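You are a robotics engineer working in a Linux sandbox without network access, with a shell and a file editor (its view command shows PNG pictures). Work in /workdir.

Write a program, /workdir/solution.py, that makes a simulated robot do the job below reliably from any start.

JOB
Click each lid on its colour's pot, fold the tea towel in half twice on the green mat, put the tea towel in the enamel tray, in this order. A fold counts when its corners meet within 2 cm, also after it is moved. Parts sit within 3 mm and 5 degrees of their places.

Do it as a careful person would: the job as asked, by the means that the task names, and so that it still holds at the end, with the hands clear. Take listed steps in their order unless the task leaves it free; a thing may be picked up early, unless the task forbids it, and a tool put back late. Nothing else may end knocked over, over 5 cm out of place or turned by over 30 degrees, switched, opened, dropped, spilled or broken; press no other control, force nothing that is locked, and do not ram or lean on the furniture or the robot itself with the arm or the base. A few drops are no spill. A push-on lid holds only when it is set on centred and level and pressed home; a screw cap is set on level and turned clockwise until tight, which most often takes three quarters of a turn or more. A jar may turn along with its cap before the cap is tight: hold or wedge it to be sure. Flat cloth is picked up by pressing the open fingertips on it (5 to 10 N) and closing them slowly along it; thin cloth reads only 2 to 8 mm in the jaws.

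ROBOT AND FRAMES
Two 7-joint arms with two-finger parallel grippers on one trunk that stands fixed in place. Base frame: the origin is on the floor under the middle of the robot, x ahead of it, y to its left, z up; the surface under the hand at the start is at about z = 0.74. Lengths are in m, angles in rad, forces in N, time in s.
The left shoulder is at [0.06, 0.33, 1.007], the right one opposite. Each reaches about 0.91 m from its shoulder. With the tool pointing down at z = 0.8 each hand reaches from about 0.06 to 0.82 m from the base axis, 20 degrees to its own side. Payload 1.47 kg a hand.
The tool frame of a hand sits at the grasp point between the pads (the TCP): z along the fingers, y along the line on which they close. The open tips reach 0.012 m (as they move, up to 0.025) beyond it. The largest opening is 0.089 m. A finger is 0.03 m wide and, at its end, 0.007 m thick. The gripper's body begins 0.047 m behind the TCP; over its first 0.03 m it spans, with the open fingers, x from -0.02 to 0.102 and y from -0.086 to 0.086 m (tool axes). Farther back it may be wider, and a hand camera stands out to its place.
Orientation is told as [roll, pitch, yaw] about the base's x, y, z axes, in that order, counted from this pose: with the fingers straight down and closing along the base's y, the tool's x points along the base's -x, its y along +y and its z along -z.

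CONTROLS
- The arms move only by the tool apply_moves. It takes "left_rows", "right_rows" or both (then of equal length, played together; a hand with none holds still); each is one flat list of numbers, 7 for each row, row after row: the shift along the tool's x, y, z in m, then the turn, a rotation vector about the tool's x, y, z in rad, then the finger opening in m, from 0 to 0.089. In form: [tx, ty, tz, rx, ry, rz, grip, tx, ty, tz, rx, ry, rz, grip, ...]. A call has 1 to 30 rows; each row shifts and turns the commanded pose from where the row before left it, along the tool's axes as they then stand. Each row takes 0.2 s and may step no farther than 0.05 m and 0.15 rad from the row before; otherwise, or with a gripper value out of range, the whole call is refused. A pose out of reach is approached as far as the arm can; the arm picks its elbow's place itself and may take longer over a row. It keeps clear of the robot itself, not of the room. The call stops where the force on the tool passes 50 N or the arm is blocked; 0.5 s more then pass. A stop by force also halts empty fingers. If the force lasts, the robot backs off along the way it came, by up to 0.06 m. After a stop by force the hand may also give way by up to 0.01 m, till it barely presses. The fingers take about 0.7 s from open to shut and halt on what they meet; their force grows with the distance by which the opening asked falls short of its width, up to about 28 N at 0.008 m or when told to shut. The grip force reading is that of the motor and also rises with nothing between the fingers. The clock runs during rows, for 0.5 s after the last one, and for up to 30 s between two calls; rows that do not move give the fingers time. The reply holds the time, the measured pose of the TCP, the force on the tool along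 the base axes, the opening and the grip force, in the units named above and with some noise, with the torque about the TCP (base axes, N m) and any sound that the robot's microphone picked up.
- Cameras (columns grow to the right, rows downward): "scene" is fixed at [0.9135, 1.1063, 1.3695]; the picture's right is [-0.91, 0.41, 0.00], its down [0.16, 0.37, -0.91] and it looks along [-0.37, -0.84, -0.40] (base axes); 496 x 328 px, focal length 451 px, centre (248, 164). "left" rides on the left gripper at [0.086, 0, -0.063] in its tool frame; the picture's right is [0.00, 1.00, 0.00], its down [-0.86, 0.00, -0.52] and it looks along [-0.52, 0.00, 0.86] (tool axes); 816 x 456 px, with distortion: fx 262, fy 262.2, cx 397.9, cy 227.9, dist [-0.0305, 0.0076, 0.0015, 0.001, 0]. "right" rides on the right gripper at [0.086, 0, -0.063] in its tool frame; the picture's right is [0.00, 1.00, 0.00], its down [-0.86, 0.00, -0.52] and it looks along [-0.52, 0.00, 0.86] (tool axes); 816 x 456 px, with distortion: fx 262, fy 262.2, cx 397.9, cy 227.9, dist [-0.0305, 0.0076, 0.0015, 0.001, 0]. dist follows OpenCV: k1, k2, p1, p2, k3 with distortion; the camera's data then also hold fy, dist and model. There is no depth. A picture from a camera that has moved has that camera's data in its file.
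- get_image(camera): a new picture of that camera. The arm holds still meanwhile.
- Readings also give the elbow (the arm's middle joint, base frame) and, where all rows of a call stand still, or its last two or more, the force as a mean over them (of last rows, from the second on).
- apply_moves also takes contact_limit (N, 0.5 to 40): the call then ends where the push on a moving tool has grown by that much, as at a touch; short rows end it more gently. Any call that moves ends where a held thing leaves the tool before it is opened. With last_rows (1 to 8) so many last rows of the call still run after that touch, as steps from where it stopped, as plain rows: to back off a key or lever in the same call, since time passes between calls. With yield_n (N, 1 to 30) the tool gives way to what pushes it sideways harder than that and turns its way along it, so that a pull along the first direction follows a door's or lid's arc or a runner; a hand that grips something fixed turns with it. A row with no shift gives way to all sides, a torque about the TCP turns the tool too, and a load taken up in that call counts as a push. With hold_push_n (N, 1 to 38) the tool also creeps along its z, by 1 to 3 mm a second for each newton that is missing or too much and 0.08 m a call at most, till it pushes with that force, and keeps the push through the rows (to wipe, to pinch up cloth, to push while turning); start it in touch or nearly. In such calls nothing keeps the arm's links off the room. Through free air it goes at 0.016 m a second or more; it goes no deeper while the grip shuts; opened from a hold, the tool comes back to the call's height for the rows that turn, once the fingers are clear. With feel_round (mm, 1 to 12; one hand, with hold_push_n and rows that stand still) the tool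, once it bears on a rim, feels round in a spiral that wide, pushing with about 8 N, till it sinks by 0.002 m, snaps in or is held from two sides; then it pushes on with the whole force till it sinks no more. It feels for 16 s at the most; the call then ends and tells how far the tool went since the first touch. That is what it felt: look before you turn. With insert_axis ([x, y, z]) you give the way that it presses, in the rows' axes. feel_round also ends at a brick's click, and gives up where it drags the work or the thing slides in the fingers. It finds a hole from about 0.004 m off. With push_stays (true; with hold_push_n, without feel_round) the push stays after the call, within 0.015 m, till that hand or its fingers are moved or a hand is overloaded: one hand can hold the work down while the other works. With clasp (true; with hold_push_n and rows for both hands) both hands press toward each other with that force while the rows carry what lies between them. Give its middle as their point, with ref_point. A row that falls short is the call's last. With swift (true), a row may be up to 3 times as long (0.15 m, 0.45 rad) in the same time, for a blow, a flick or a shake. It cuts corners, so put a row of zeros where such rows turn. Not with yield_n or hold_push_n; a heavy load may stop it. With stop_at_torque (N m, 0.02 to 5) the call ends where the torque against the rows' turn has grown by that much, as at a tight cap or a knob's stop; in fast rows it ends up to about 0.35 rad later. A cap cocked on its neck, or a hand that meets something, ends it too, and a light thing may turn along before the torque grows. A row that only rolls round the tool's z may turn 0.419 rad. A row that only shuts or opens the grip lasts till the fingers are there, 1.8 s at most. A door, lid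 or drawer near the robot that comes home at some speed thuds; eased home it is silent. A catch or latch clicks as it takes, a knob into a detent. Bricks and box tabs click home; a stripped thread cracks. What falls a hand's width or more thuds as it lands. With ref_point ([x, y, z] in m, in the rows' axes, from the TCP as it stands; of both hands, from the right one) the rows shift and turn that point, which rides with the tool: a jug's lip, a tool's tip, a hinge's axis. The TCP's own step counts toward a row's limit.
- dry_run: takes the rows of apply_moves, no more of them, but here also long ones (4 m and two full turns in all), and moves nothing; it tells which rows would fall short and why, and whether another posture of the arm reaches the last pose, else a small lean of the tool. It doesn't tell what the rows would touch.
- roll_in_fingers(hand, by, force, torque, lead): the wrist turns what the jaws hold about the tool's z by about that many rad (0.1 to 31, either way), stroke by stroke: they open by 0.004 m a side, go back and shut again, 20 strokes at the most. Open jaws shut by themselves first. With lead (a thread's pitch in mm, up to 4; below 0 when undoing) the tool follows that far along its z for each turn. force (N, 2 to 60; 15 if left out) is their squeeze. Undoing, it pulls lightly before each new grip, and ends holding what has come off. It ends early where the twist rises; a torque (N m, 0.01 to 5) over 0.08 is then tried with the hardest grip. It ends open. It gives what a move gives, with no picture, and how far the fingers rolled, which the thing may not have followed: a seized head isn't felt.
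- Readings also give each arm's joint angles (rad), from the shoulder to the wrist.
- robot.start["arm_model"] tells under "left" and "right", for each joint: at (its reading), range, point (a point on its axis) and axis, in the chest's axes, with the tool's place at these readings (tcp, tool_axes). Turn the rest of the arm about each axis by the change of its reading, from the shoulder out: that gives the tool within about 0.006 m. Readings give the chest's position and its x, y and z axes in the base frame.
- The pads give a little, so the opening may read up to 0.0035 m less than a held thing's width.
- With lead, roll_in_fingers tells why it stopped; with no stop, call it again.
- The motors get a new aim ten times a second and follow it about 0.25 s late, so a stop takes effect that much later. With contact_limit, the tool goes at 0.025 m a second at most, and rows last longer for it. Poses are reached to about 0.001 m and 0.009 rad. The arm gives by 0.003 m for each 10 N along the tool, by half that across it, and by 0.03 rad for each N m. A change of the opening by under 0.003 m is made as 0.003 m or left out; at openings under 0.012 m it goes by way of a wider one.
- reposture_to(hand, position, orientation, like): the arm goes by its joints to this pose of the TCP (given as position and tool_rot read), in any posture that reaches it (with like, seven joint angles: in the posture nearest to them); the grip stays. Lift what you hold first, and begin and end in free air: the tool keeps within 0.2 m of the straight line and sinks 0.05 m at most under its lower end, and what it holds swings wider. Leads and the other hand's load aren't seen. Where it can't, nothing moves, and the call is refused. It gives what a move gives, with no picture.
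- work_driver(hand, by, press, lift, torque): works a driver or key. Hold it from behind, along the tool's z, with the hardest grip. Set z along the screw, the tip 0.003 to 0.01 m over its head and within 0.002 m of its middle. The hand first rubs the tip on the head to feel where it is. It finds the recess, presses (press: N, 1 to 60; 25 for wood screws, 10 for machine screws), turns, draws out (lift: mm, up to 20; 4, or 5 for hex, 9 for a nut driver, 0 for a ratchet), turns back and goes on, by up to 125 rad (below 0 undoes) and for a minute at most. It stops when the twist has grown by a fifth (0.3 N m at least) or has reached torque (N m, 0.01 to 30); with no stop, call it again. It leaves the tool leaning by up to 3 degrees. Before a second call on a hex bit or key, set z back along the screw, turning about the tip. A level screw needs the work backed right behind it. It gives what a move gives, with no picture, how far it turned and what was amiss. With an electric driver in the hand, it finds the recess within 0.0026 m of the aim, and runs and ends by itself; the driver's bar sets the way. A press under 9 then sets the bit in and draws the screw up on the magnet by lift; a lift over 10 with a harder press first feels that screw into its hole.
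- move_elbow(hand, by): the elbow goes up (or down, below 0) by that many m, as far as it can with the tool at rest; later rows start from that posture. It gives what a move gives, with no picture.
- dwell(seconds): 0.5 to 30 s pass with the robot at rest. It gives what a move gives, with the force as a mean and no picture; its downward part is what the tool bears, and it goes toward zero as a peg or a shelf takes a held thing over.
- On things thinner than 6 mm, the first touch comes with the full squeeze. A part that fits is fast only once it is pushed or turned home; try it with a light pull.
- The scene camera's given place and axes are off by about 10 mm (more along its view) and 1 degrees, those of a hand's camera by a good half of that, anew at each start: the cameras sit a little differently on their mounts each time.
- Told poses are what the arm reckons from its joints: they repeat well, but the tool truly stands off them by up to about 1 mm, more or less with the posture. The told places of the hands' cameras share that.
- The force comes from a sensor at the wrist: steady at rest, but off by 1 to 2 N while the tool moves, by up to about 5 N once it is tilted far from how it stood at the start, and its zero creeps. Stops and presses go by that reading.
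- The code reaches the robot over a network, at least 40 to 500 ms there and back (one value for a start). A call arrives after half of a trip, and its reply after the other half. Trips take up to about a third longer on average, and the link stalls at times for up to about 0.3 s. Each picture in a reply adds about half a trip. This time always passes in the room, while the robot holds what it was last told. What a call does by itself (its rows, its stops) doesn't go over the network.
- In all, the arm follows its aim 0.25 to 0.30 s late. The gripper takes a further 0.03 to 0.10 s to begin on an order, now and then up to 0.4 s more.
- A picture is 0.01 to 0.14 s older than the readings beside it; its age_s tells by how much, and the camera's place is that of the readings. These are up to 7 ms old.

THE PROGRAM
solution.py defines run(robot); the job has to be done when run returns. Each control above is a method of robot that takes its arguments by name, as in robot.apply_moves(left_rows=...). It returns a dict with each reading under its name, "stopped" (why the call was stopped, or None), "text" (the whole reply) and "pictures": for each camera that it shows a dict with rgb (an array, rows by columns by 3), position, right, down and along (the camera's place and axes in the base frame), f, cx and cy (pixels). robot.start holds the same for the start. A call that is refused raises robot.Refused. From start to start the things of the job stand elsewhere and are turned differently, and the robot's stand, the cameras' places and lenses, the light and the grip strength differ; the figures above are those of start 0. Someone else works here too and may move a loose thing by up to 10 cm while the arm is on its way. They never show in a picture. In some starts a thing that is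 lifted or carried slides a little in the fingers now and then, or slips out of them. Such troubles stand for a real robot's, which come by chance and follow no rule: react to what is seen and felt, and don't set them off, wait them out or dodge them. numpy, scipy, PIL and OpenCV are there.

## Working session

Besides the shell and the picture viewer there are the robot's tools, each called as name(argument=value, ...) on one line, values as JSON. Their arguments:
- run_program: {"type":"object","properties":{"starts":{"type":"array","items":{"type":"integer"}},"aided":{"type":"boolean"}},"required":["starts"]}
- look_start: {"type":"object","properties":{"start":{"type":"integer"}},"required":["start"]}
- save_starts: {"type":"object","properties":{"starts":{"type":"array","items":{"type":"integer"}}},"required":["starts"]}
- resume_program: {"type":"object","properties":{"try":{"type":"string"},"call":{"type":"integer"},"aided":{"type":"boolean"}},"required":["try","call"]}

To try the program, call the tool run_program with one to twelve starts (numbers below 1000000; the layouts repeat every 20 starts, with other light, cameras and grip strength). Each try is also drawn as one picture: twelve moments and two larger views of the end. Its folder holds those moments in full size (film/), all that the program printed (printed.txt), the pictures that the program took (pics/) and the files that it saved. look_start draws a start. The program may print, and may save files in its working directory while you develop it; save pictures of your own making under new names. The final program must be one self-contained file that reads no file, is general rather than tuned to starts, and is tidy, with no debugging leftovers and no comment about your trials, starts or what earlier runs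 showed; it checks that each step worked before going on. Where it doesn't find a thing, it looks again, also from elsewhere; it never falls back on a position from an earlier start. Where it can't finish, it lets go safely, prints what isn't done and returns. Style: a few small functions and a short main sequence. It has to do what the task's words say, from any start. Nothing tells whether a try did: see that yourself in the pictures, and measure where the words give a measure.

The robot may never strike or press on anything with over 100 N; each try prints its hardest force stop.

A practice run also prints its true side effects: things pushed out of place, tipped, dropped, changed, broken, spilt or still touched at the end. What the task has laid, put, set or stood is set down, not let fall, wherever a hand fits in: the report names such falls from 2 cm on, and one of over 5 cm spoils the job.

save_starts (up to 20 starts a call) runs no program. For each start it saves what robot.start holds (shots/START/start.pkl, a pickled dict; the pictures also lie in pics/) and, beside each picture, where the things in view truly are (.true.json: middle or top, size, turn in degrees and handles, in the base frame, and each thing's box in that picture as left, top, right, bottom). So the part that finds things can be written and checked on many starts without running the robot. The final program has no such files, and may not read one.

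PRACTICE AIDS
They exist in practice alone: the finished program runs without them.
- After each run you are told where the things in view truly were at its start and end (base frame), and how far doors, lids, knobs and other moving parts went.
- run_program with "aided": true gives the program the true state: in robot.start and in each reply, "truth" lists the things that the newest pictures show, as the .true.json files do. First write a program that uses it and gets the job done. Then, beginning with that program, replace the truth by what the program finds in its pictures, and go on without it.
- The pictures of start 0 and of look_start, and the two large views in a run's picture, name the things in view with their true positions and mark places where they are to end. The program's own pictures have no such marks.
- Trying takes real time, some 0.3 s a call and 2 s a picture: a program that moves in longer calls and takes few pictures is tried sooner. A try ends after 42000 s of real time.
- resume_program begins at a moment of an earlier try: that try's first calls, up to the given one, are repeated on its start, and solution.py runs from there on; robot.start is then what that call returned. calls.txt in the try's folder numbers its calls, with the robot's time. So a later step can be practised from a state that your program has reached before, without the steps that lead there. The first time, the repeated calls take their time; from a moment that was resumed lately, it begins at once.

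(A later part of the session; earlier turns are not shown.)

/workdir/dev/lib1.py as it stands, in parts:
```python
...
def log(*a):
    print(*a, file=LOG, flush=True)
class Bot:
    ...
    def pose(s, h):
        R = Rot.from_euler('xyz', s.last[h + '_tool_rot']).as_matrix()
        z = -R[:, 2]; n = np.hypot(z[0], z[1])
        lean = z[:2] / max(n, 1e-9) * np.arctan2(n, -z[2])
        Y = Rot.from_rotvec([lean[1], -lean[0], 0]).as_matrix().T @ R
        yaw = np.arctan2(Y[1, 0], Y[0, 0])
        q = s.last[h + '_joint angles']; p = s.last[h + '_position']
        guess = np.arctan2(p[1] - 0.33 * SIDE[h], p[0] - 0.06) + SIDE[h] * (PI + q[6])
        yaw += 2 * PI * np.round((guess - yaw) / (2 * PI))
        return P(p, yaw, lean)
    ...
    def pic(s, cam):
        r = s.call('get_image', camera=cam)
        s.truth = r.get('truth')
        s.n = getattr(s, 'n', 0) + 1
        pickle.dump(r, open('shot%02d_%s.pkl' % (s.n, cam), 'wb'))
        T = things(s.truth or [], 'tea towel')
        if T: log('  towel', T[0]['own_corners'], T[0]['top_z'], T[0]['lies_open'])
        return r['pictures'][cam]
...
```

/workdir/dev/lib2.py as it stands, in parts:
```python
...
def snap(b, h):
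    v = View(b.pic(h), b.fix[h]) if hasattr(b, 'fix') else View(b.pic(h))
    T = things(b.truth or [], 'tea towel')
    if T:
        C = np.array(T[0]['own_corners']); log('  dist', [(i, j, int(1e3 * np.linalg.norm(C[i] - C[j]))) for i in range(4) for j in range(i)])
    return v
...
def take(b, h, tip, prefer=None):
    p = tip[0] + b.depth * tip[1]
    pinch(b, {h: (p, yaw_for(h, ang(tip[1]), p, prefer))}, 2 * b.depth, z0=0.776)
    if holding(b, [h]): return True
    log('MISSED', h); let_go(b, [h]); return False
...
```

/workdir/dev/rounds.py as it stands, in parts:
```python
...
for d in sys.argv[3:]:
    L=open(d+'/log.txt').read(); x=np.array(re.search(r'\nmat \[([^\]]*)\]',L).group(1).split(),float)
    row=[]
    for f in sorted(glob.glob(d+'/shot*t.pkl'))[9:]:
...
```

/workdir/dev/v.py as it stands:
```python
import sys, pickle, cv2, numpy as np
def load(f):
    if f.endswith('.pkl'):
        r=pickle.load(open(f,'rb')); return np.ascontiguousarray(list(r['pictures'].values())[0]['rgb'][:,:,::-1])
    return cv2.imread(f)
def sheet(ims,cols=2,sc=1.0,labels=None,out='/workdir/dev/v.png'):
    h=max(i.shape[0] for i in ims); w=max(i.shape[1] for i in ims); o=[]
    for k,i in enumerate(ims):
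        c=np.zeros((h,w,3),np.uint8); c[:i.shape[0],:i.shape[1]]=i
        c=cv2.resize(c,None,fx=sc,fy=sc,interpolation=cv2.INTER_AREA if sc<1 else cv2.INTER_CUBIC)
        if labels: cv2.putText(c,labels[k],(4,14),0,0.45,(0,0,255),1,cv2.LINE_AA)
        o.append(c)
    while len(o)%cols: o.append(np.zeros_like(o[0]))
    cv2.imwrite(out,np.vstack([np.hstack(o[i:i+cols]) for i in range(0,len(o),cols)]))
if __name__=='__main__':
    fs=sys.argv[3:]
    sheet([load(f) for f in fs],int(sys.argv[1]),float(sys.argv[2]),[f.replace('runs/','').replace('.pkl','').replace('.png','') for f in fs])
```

View /workdir/dev/v.png

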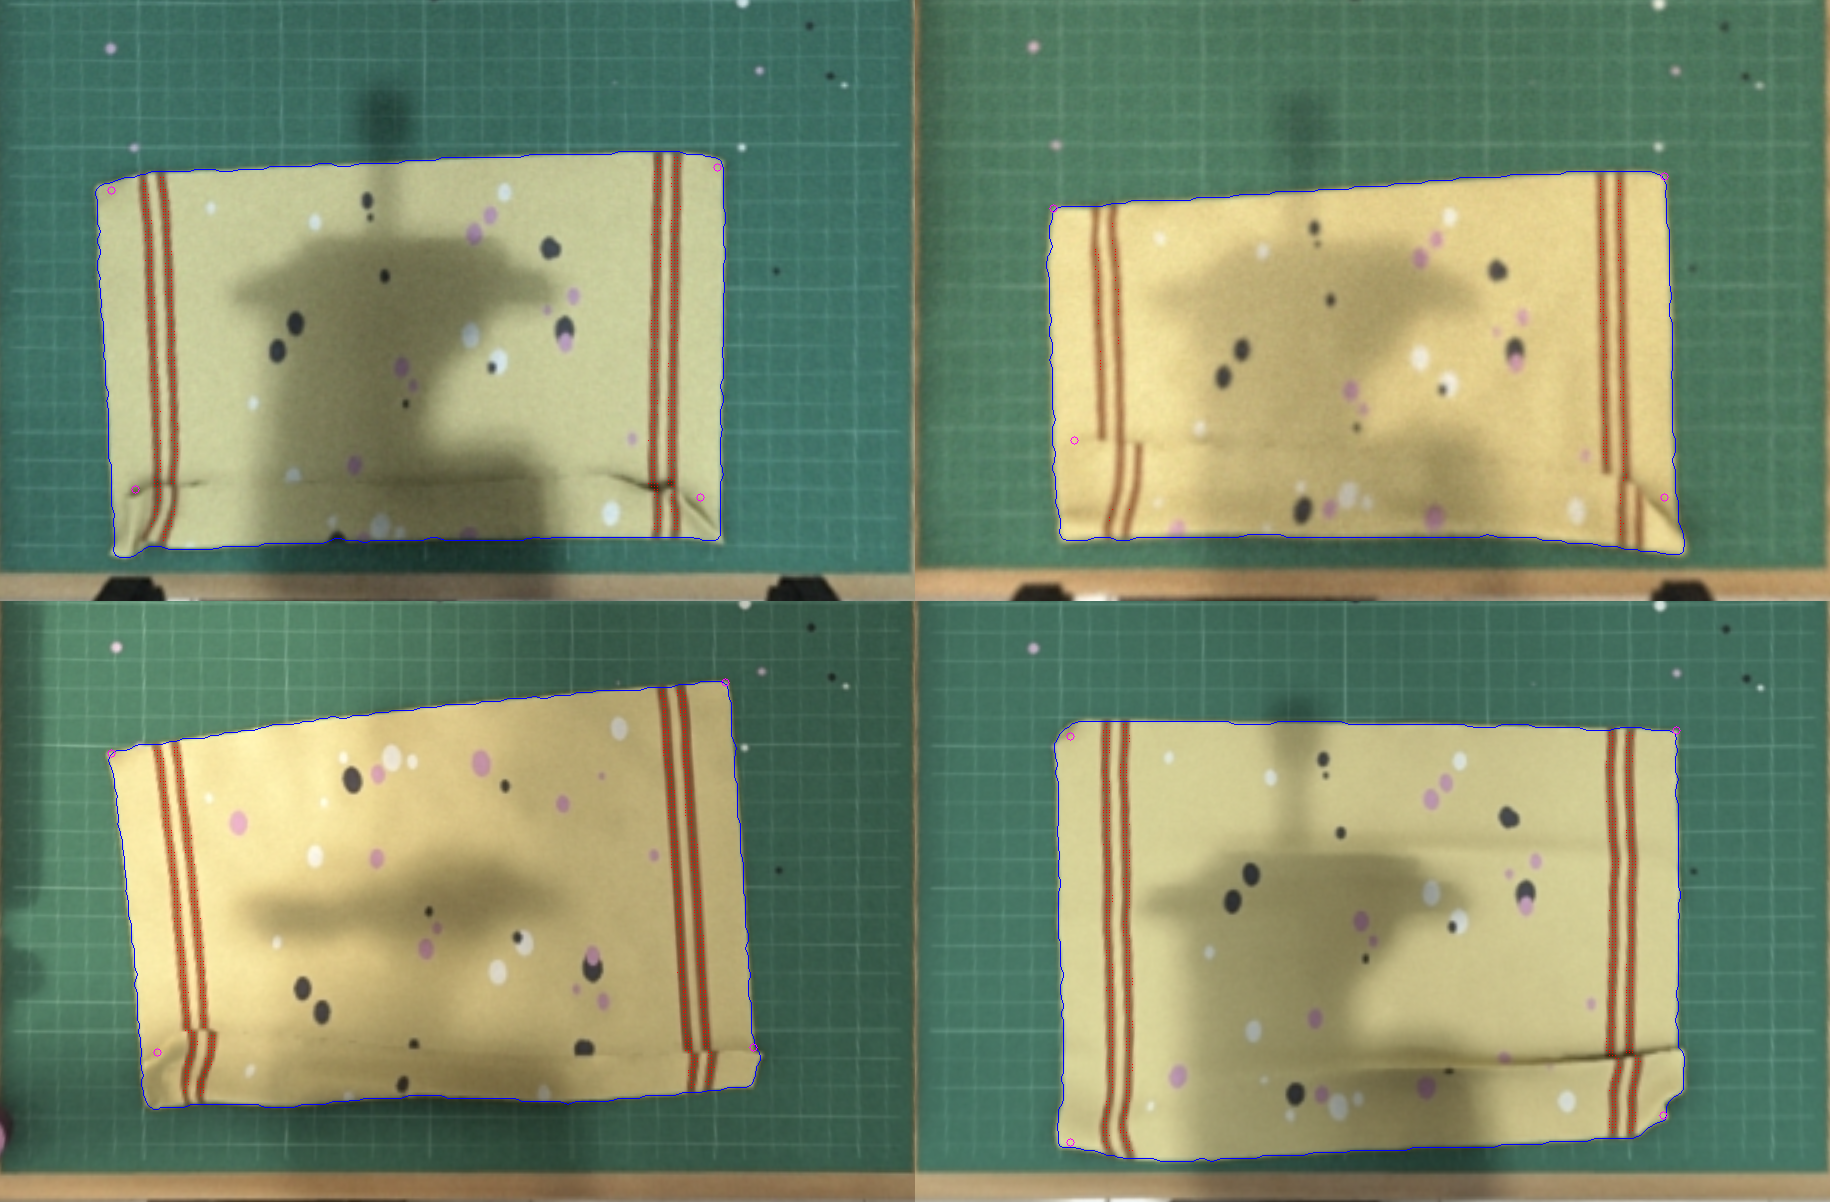

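```bash
mkdir -p /workdir/src; cd /workdir/src
cat > 0_head.py <<'EOF'
"""Clicks the lids on their pots, folds the tea towel twice on the mat and lays it in the tray."""
from collections import namedtuple

import cv2
import numpy as np
from numpy.linalg import norm
from scipy.optimize import least_squares
from scipy.spatial.transform import Rotation as Rot

PI = np.pi
TABLE = 0.74
MAT_HALF = np.array([0.25, 0.32])
SIDE = {'left': 1, 'right': -1}
HANDS = tuple(SIDE)
OPEN = 0.089


class Unfinished(Exception):
    """A step that could not be done."""


def unit(v):
    v = np.asarray(v, float)
    return v / np.maximum(norm(v, axis=-1, keepdims=True), 1e-9)


def heading(v):
    return np.arctan2(v[1], v[0])


def towards(angle):
    return np.array([np.cos(angle), np.sin(angle)])


def across(v):
    return np.array([-v[1], v[0]])


def bell(error, width):
    return np.exp(-(error / width) ** 2)


EOF
cat > 1_arms.py <<'EOF'
# ---------------------------------------------------------------- arms
# A pose is [x, y, z, yaw, lean x, lean y]; the lean swings the fingertips out from straight down.

def tool_axes(yaw, lean):
    turn = Rot.from_rotvec([lean[1], -lean[0], 0]) * Rot.from_rotvec([0, 0, yaw])
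    return turn.as_matrix() @ np.diag([-1.0, 1.0, -1.0])


def from_shoulder(hand, xy):
    return np.asarray(xy[:2]) - [0.06, 0.33 * SIDE[hand]]


def needed_lean(hand, xy, z):
    """The least outward lean with which the hand reaches this point."""
    out = from_shoulder(hand, xy)
    for lean in np.arange(0, 1.5, 0.02):
        wrist_out = norm(out) - 0.247 * np.sin(lean) - 0.076 * np.cos(lean)
        wrist_up = z - 1.007 + 0.247 * np.cos(lean) - 0.076 * np.sin(lean)
        if np.hypot(wrist_out, wrist_up) < 0.635:
            break
    return unit(out) * lean


def at(hand, xy, z, yaw, lean=None):
    """The pose whose fingertips stand where those of an upright tool at (xy, z) would."""
    lean = needed_lean(hand, xy, z) if lean is None else lean
    return np.r_[np.r_[xy[:2], z] - 0.024 * (tool_axes(yaw, lean)[:, 2] + [0, 0, 1]), yaw, lean]


def camera_over(xy, height, yaw, tip=0.35):
    """The pose that puts the hand's camera that high above a point of the table."""
    lean = -towards(yaw) * tip
    return np.r_[np.r_[xy, TABLE + height] - tool_axes(yaw, lean) @ [0.086, 0, -0.063], yaw, lean]


def shifted(pose, x=0.0, y=0.0, z=0.0):
    return pose + [x, y, z, 0, 0, 0]


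def yaw_closing_along(hand, angle, xy, later_turn=0.0):
    """The yaw that closes the jaws along this angle and leaves the wrist most room."""
    easiest = heading(from_shoulder(hand, xy)) / 2 + SIDE[hand] * PI - later_turn / 2
    return easiest + (angle - easiest) % PI - PI / 2


def row(a, b, grip):
    first, second = tool_axes(a[3], a[4:]), tool_axes(b[3], b[4:])
    return [*(first.T @ (b[:3] - a[:3])), *Rot.from_matrix(first.T @ second).as_rotvec(), grip]


class Rig:
    """The robot, its latest readings and what is known of the cameras and the mat."""

    def __init__(self, robot):
        self.robot, self.last = robot, robot.start
        self.grip = {hand: OPEN for hand in HANDS}
        self.mount = {hand: np.zeros(6) for hand in HANDS}
        self.mat = None

    def pose(self, hand):
        turn = Rot.from_euler('xyz', self.last[hand + '_tool_rot'])
        place, along = self.last[hand + '_position'], turn.apply([0, 0, -1])
        lean = unit(along[:2]) * np.arctan2(norm(along[:2]), -along[2])
        yaw = heading((Rot.from_rotvec([-lean[1], lean[0], 0]) * turn).apply([1, 0, 0]))
        wrist = heading(from_shoulder(hand, place)) + SIDE[hand] * (PI + self.last[hand + '_joint angles'][6])
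        return np.r_[place, yaw + 2 * PI * np.round((wrist - yaw) / (2 * PI)), lean]

    def gap(self, hand):
        return self.last[hand + '_finger_gap']

    def holds(self, *hands):
        return all(self.grip[hand] == 0 and self.gap(hand) > 0.0006 for hand in hands)

    def play(self, rows, **options):
        """Plays rows for one or both hands; tells whether all of them ran."""
        for k in range(0, max(map(len, rows.values())), 30):
            flat = {hand + '_rows': np.ravel(rows[hand][k:k + 30]).tolist() for hand in rows}
            self.last = self.robot.apply_moves(**flat, **options)
            if self.last['stopped']:
                return False
        return True

    def go(self, ways, grip=None, step=0.048, swift=False, **options):
        """Moves hands through poses ({hand: [pose, ...]}), in step with each other."""
        turn = 0.138
        if swift:
            step, turn, options = 0.12, 0.38, dict(options, swift=True)
        if grip is not None:
            self.grip.update(dict.fromkeys(ways, grip))
        paths = {hand: [self.pose(hand)] for hand in ways}
        for aims in zip(*ways.values()):
            legs = [aim - paths[hand][-1] for hand, aim in zip(ways, aims)]
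            count = int(max(max(norm(leg[:3]) / step, norm(leg[3:]) / turn) for leg in legs)) + 1
            for hand, aim in zip(ways, aims):
                paths[hand] += list(np.linspace(paths[hand][-1], aim, count + 1)[1:])
        rows = {hand: [row(a, b, self.grip[hand]) for a, b in zip(path, path[1:])] for hand, path in paths.items()}
        return self.play(rows, **options)

    def fingers(self, hands, gaps):
        self.grip.update(dict.fromkeys(hands, gaps[-1]))
        return self.play({hand: [[0] * 6 + [gap] for gap in gaps] for hand in hands})

    def view(self, hand):
        return View(self.robot.get_image(camera=hand)['pictures'][hand], self.mount[hand])


EOF
cat > 2_sight.py <<'EOF'
# ---------------------------------------------------------------- cameras

MAT_TINT = np.array([-0.44, -0.17])     # log(red / green), log(blue / green) under white light


class View:
    """A hand camera's picture with its geometry; mount is the camera's error (shift, turn)."""

    def __init__(self, picture, mount):
        self.rgb = picture['rgb']
        self.lens = np.array([[picture['f'], 0, picture['cx']], [0, picture['fy'], picture['cy']], [0, 0, 1.0]])
        self.dist = np.array(picture['dist'], float)
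        self.told_axes = Rot.from_matrix(np.array([picture[k] for k in ('right', 'down', 'along')]).T).as_matrix()
        self.told_place = np.array(picture['position'], float)
        self.correct(mount)
        smooth = cv2.GaussianBlur(self.rgb.astype(np.float32), (0, 0), 0.8)
        self.light = smooth[..., 1]
        self.tint = np.log((smooth[..., ::2] + 4) / (smooth[..., 1:2] + 4))
        red, blue = self.tint[..., 0], self.tint[..., 1]
        self.mat = biggest(closed((red < -0.2) & (blue < 0.15) & (blue - red > 0.12) & (self.light > 25), 1))
        if self.mat.sum() > 2000:
            self.tint -= np.median(self.tint[self.mat], 0) - MAT_TINT

    def correct(self, mount):
        self.place = self.told_place + self.told_axes @ mount[:3]
        self.axes = self.told_axes @ Rot.from_rotvec(mount[3:]).as_matrix()

    def pixel(self, points):
        local = (np.asarray(points, float) - self.place) @ self.axes
        x, y = np.moveaxis(np.clip(local[..., :2] / np.maximum(local[..., 2:], 1e-6), -2.2, 2.2), -1, 0)
        k1, k2, p1, p2, k3 = self.dist
        r2 = x * x + y * y
        radial = 1 + r2 * (k1 + r2 * (k2 + r2 * k3))
        u = x * radial + 2 * p1 * x * y + p2 * (r2 + 2 * x * x)
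        v = y * radial + p1 * (r2 + 2 * y * y) + 2 * p2 * x * y
        return np.stack([u, v], -1) * np.diag(self.lens)[:2] + self.lens[:2, 2]

    def rays(self, pixels):
        flat = cv2.undistortPoints(np.asarray(pixels, float).reshape(-1, 1, 2), self.lens, self.dist)[:, 0]
        return np.c_[flat, np.ones(len(flat))]

    def ground(self, rays, z):
        way = rays @ self.axes.T
        return self.place[:2] + way[:, :2] * (z - self.place[2]) / np.minimum(way[:, 2:], -1e-3)

    def read(self, image, xy, z):
        """The values of an image (of this picture's shape) at points of a level plane."""
        pixels = self.pixel(np.concatenate([xy, np.full_like(xy[..., :1], z)], -1))
        return sample(image, pixels)


def sample(image, pixels):
    spots = np.asarray(pixels, np.float32).reshape(len(pixels), -1, 2)
    values = cv2.remap(image.astype(np.float32), spots, None, cv2.INTER_LINEAR)
    return values.reshape(pixels.shape[:-1] + image.shape[2:])


def grid(low, high, cell):
    return np.stack(np.meshgrid(*[np.arange(a, b, cell) for a, b in zip(low, high)], indexing='ij'), -1)


def morphed(mask, how, radius):
    ball = cv2.getStructuringElement(cv2.MORPH_ELLIPSE, (2 * radius + 1,) * 2)
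    return cv2.morphologyEx(mask.astype(np.uint8), how, ball) > 0


def closed(mask, radius):
    return morphed(mask, cv2.MORPH_CLOSE, radius)


def opened(mask, radius):
    return morphed(mask, cv2.MORPH_OPEN, radius)


def biggest(mask):
    count, labels, stats, _ = cv2.connectedComponentsWithStats(mask.astype(np.uint8), connectivity=4)
    return labels == 1 + np.argmax(stats[1:, 4]) if count > 1 else mask


def border(mask):
    """The (column, row) points round a mask's one patch."""
    found = cv2.findContours(mask.astype(np.uint8), cv2.RETR_EXTERNAL, cv2.CHAIN_APPROX_NONE)[0]
    return max(found, key=len)[:, 0].astype(float) if found else np.zeros((0, 2))


def softened(misfit):
    """Residuals for a least-squares fit that outliers hardly pull."""
    return np.sign(misfit) * np.sqrt(np.log1p(misfit ** 2))


def mat_edge(view):
    """Rays to the points where the mat meets wood."""
    points = border(view.mat)
    if len(points) < 50:
        return np.zeros((0, 3))
    normal = unit(np.roll(points, -4, 0) - np.roll(points, 4, 0))[:, ::-1] * [-1, 1]
    steps = np.arange(-4, 5.01, 0.5)
    colours = sample(view.rgb, points[:, None] + steps[:, None] * normal[:, None])
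    redness = colours[..., 0] - colours[..., 1]
    inner, outer = redness[:, :3].mean(1), redness[:, -3:].mean(1)
    share = np.clip((redness - inner[:, None]) / np.maximum(outer - inner, 1)[:, None], 0, 1)
    edge = points + (steps[-1] + 0.25 - 0.5 * share.sum(1))[:, None] * normal
    red, green, blue = (colours[:, -3:].mean(1) + 4).T
    half = np.array(view.mat.shape[::-1]) / 2
    good = (red > 1.12 * green) & (green > 1.15 * blue) & (outer - inner > 25) & (abs(points - half) < half - 7).all(1)
    return view.rays(edge[good][::2]) if good.any() else np.zeros((0, 3))


def calibrate(rig, views):
    """Fits the mat's place and the cameras' mounts to the mat's edges in [(hand, view), ...]."""
    edges = [mat_edge(view) for _, view in views]
    cells = grid((0, -1), (1.3, 0.7), 0.004)
    green = biggest(opened(np.max([view.read(view.mat, cells, TABLE) > 0.5 for _, view in views], 0), 3))
    if green.sum() < 5000:
        raise Unfinished('the green mat is not in sight')
    middle, _, turn = cv2.minAreaRect(cells[green].astype(np.float32))
    x = np.r_[np.zeros(12), middle, (np.radians(turn) + PI / 4) % (PI / 2) - PI / 4, 0, 0]
    spread = np.tile([0.005] * 3 + [0.01] * 3, 2)

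    def cost(x, scale):
        misfit = []
        for (hand, view), rays in zip(views, edges):
            k = HANDS.index(hand)
            view.correct(x[6 * k:6 * k + 6])
            points = view.ground(rays, TABLE)
            off = (abs((points - x[12:14]) @ np.c_[towards(x[14]), across(towards(x[14]))]) - MAT_HALF).max(1)
            distance = np.hypot(norm(points - view.place[:2], axis=1), view.place[2] - TABLE)
            misfit.append(off * 0.4 / distance - x[15 + k])
        return np.r_[0.5 * softened(np.concatenate(misfit) / scale), x[:12] / spread, x[15:] / 0.0003]

    for scale in (0.01, 0.003, 0.001, 0.0005):
        x = least_squares(cost, x, x_scale=0.003, max_nfev=15, args=(scale,)).x
    rig.mount, rig.mat = {'left': x[:6], 'right': x[6:12]}, x[12:14]
    for hand, view in views:
        view.correct(rig.mount[hand])


EOF
cat > 4_towel_sight.py <<'EOF'
# ---------------------------------------------------------------- seeing the towel

LONG, SHORT = 0.433, 0.318      # the towel's edges
STRIPES = 0.038                 # how far its pairs of stripes run from the short edges
CELL = 0.002
Tip = namedtuple('Tip', 'place inward sharp clean long_edge')


def towel_outline(view, middle, half, z, mat):
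    """The towel's outline within a box, anticlockwise and evenly spaced; empty if it isn't there."""
    cells = grid(middle - half, middle + half, CELL)
    red, blue = view.tint[..., 0], view.tint[..., 1]
    yellow = opened((blue < -0.22) & (red > -0.12) & (red < -0.41 * blue) & (view.light > 20), 1)
    yellow = view.read(yellow, cells, z) > 0.5
    not_mat = view.read((red > -0.15) & (view.light > 12), cells, z) > 0.5
    on_mat = (abs(cells - mat) < MAT_HALF - 0.008).all(-1) & (cells[..., 1] < mat[1] + 0.28)
    body = biggest(closed(yellow, 6))
    nearby = morphed(body, cv2.MORPH_DILATE, 20)
    mask = biggest(opened(closed(not_mat & np.where(on_mat, nearby, body) | body & yellow, 1), 1))
    if mask.sum() * CELL ** 2 < 0.005:
        return np.zeros((0, 2))
    points = cells[0, 0] + border(mask)[:, ::-1] * CELL
    points = (points + np.roll(points, 1, 0) + np.roll(points, -1, 0)) / 3
    run = np.cumsum(norm(points - np.roll(points, 1, 0), axis=1))
    points = np.stack([np.interp(np.arange(0, run[-1], CELL), run, p, period=run[-1]) for p in points.T], 1)
    return points if cv2.contourArea(points.astype(np.float32), True) > 0 else points[::-1]


def area(outline):
    return cv2.contourArea(outline.astype(np.float32))


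def fit_line(points):
    """Middle, direction (first to last) and scatter of points along a line."""
    middle = points.mean(0)
    _, sizes, axes = np.linalg.svd(points - middle, full_matrices=False)
    return middle, axes[0] * np.sign(axes[0] @ (points[-1] - points[0])), sizes[1] / np.sqrt(len(points))


def striped(view, corner, short_edge, long_edge):
    """0 to 1: how clearly the stripes run beside this edge of a corner."""
    spots = grid((0.006, -0.03), (0.04, 0.031), CELL) + [0, STRIPES]
    redness = np.median(view.read(view.tint[..., 0], corner + spots @ [short_edge, long_edge], TABLE + 0.004), 0)
    return np.clip((redness[10:21].mean() - max(redness[:7].mean(), redness[-6:].mean())) / 0.08, 0, 1)


def tips(outline, view):
    """The points that jut out; 'clean' rates each as a true corner that lies flat."""
    def opening(span):
        ahead, behind = unit(np.roll(outline, -span, 0) - outline), unit(np.roll(outline, span, 0) - outline)
        return (heading(behind.T) - heading(ahead.T)) % (2 * PI), unit(ahead + behind)

    jut, inward = 0.7 * opening(10)[0] + 0.3 * opening(25)[0], opening(15)[1]
    found = []
    for i in np.flatnonzero((jut < 2.55) & (jut == np.min([np.roll(jut, k) for k in range(-14, 15)], 0))):
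        (p, a, scatter_a), (q, b, scatter_b) = [
            fit_line(np.take(outline, i + way * np.arange(4, 22), 0, mode='wrap')) for way in (1, -1)]
        square, long_edge, corner = bell(a @ b, 0.35), a, outline[i]
        if square > 0.1:
            corner = p + a * np.linalg.solve(np.c_[a, -b], q - p)[0]
            square *= bell(max(scatter_a, scatter_b), 0.0025) * bell(norm(corner - outline[i]), 0.015)
            marks = striped(view, corner, a, b), striped(view, corner, b, a)
            square, long_edge = square * abs(marks[0] - marks[1]), b if marks[0] > marks[1] else a
        found.append(Tip(outline[i], inward[i], np.clip(2.55 - jut[i], 0, 1), square, long_edge))
    return found


def best_pair(found):
    """The tips for the two hands: the ends of a long edge if possible, else far-flung ones."""
    def rating(left, right):
        span = right.place - left.place
        edge = (left.clean * bell(norm(left.long_edge - unit(span)), 0.3)
                + right.clean * bell(norm(right.long_edge + unit(span)), 0.3)) * bell(norm(span) - 0.42, 0.09)
        stretch = sum(max(norm(from_shoulder(h, pinch_point(t))) - 0.71, 0) for h, t in zip(HANDS, (left, right)))
        if norm(span) < 0.33 or stretch > 0.08 or unit(span)[1] > -0.3:
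            return 0
        return 3 * edge + 0.2 * (left.sharp + right.sharp) + 8 * (min(norm(span), 0.5) - 0.38) - 10 * stretch

    pairs = [(rating(left, right), left, right) for left in found for right in found]
    score, left, right = max(pairs, key=lambda pair: pair[0], default=(0, None, None))
    return {'left': left, 'right': right} if score > 0.3 else None


def pinch_point(tip):
    return tip.place + 0.023 * tip.inward


Sheet = namedtuple('Sheet', 'middle along length widths near')


def as_sheet(outline):
    """The outline taken as a rectangle: 'along' is its long axis (leftward), and 'widths' and 'near'
    give its width and its near edge's points at even steps from the right end to the left."""
    _, (a, b), turn = cv2.minAreaRect(outline.astype(np.float32))
    along = towards(np.radians(turn) + (PI / 2 if b > a else 0))
    along *= np.sign(along[1] or 1)
    away = -across(along)
    s, t = outline @ along, outline @ away
    ends = np.percentile(s, [4, 96])
    stations = np.linspace(ends[0] + 0.025, ends[1] - 0.025, 21)
    near, far = np.array([[f(t[abs(s - k) < 0.003]) for k in stations] for f in (np.min, np.max)])
    middle = ends.mean() * along + np.median(near + far) / 2 * away
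    return Sheet(middle, along, ends[1] - ends[0], far - near, np.outer(stations, along) + np.outer(near, away))


def exit_point(outline, start, way):
    """Where the line from start along way leaves the outline."""
    close = abs((outline - start) @ across(way)) < 0.012
    reach = (outline[close] - start) @ way
    return start + way * np.median(reach[reach > reach.max() - 0.01])


EOF
cd /workdir; cat > dev/t_pair.py <<'EOF'
import sys,glob,pickle,re; sys.path.insert(0,'dev')
from v import sheet
import glob as G
exec(''.join(open(f).read() for f in sorted(G.glob('/workdir/src/[0-6]_*.py'))))
def truth_towel(r):
    T=[t for t in r.get('truth') or [] if t['name']=='tea towel']; return T[0] if T else None
def draw(v,mat,T=None,label='',res=0.0018):
    lo,hi=mat-MAT_HALF-[0.06,0.05],mat+MAT_HALF+[0.02,0.02]
    im=np.ascontiguousarray(v.read(v.rgb,grid(lo,hi,res),0.743).astype(np.uint8)[:,:,::-1])
    px=lambda p:tuple(int(round(a)) for a in ((np.array(p[:2])-lo)/res)[::-1])
    c=towel_outline(v,mat,MAT_HALF+0.1,0.743,mat); tx=[]
    if len(c):
        cv2.polylines(im,[np.array([px(p) for p in c])],True,(255,0,0),1)
        F=tips(c,v)
        for t in F:
            cv2.line(im,px(t.place),px(pinch_point(t)),(0,0,255),2); tx.append((t.place,'%.2f'%t.clean))
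            if t.clean>0.2: cv2.line(im,px(t.place),px(t.place+0.08*t.long_edge),(0,255,255),2)
        pr=best_pair(F)
        if pr: cv2.line(im,px(pr['left'].place),px(pr['right'].place),(255,255,255),1)
        label+=' A%.3f'%area(c)
    if T:
        for k,p in enumerate(T['own_corners']): cv2.circle(im,px(p),4,(255,0,255) if k<2 else (255,255,0),2)
    im=np.ascontiguousarray(im[::-1,::-1]); H,W=im.shape[:2]
    for p,t in tx: a=px(p); cv2.putText(im,t,(W-a[0]+4,H-a[1]-4),0,0.5,(255,255,255),1,cv2.LINE_AA)
    cv2.putText(im,label,(4,16),0,0.55,(0,0,255),2,cv2.LINE_AA)
    return im
def looks(d):
    L=open(d+'/log.txt').read(); x=np.array(re.findall(r'\nmat \[([^\]]*)\]',L)[-1].split(),float)
    for f in sorted(glob.glob(d+'/shot*right.pkl')):
        r=pickle.load(open(f,'rb')); pic=r['pictures']['right']
        if abs(pic['along'][0]+0.2)<0.03 and abs(pic['along'][1])<0.03 and abs(pic['position'][2]-1.21)<0.01:
            yield f,View(pic,x[6:12]),x[12:14],truth_towel(r)
if __name__=='__main__':
    ims=[]; N=int(sys.argv[1])
    for d in sys.argv[3:]:
        row=[draw(v,mat,T,f[5:-10].replace('start','').replace('shot','')) for f,v,mat,T in looks(d)]
        ims+=row+[np.zeros_like(row[0])]*(-len(row)%N)
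    sheet(ims,N,float(sys.argv[2]))
EOF
python3 dev/t_pair.py 7 0.8 runs/006_start*
```

```text
(no output)
```

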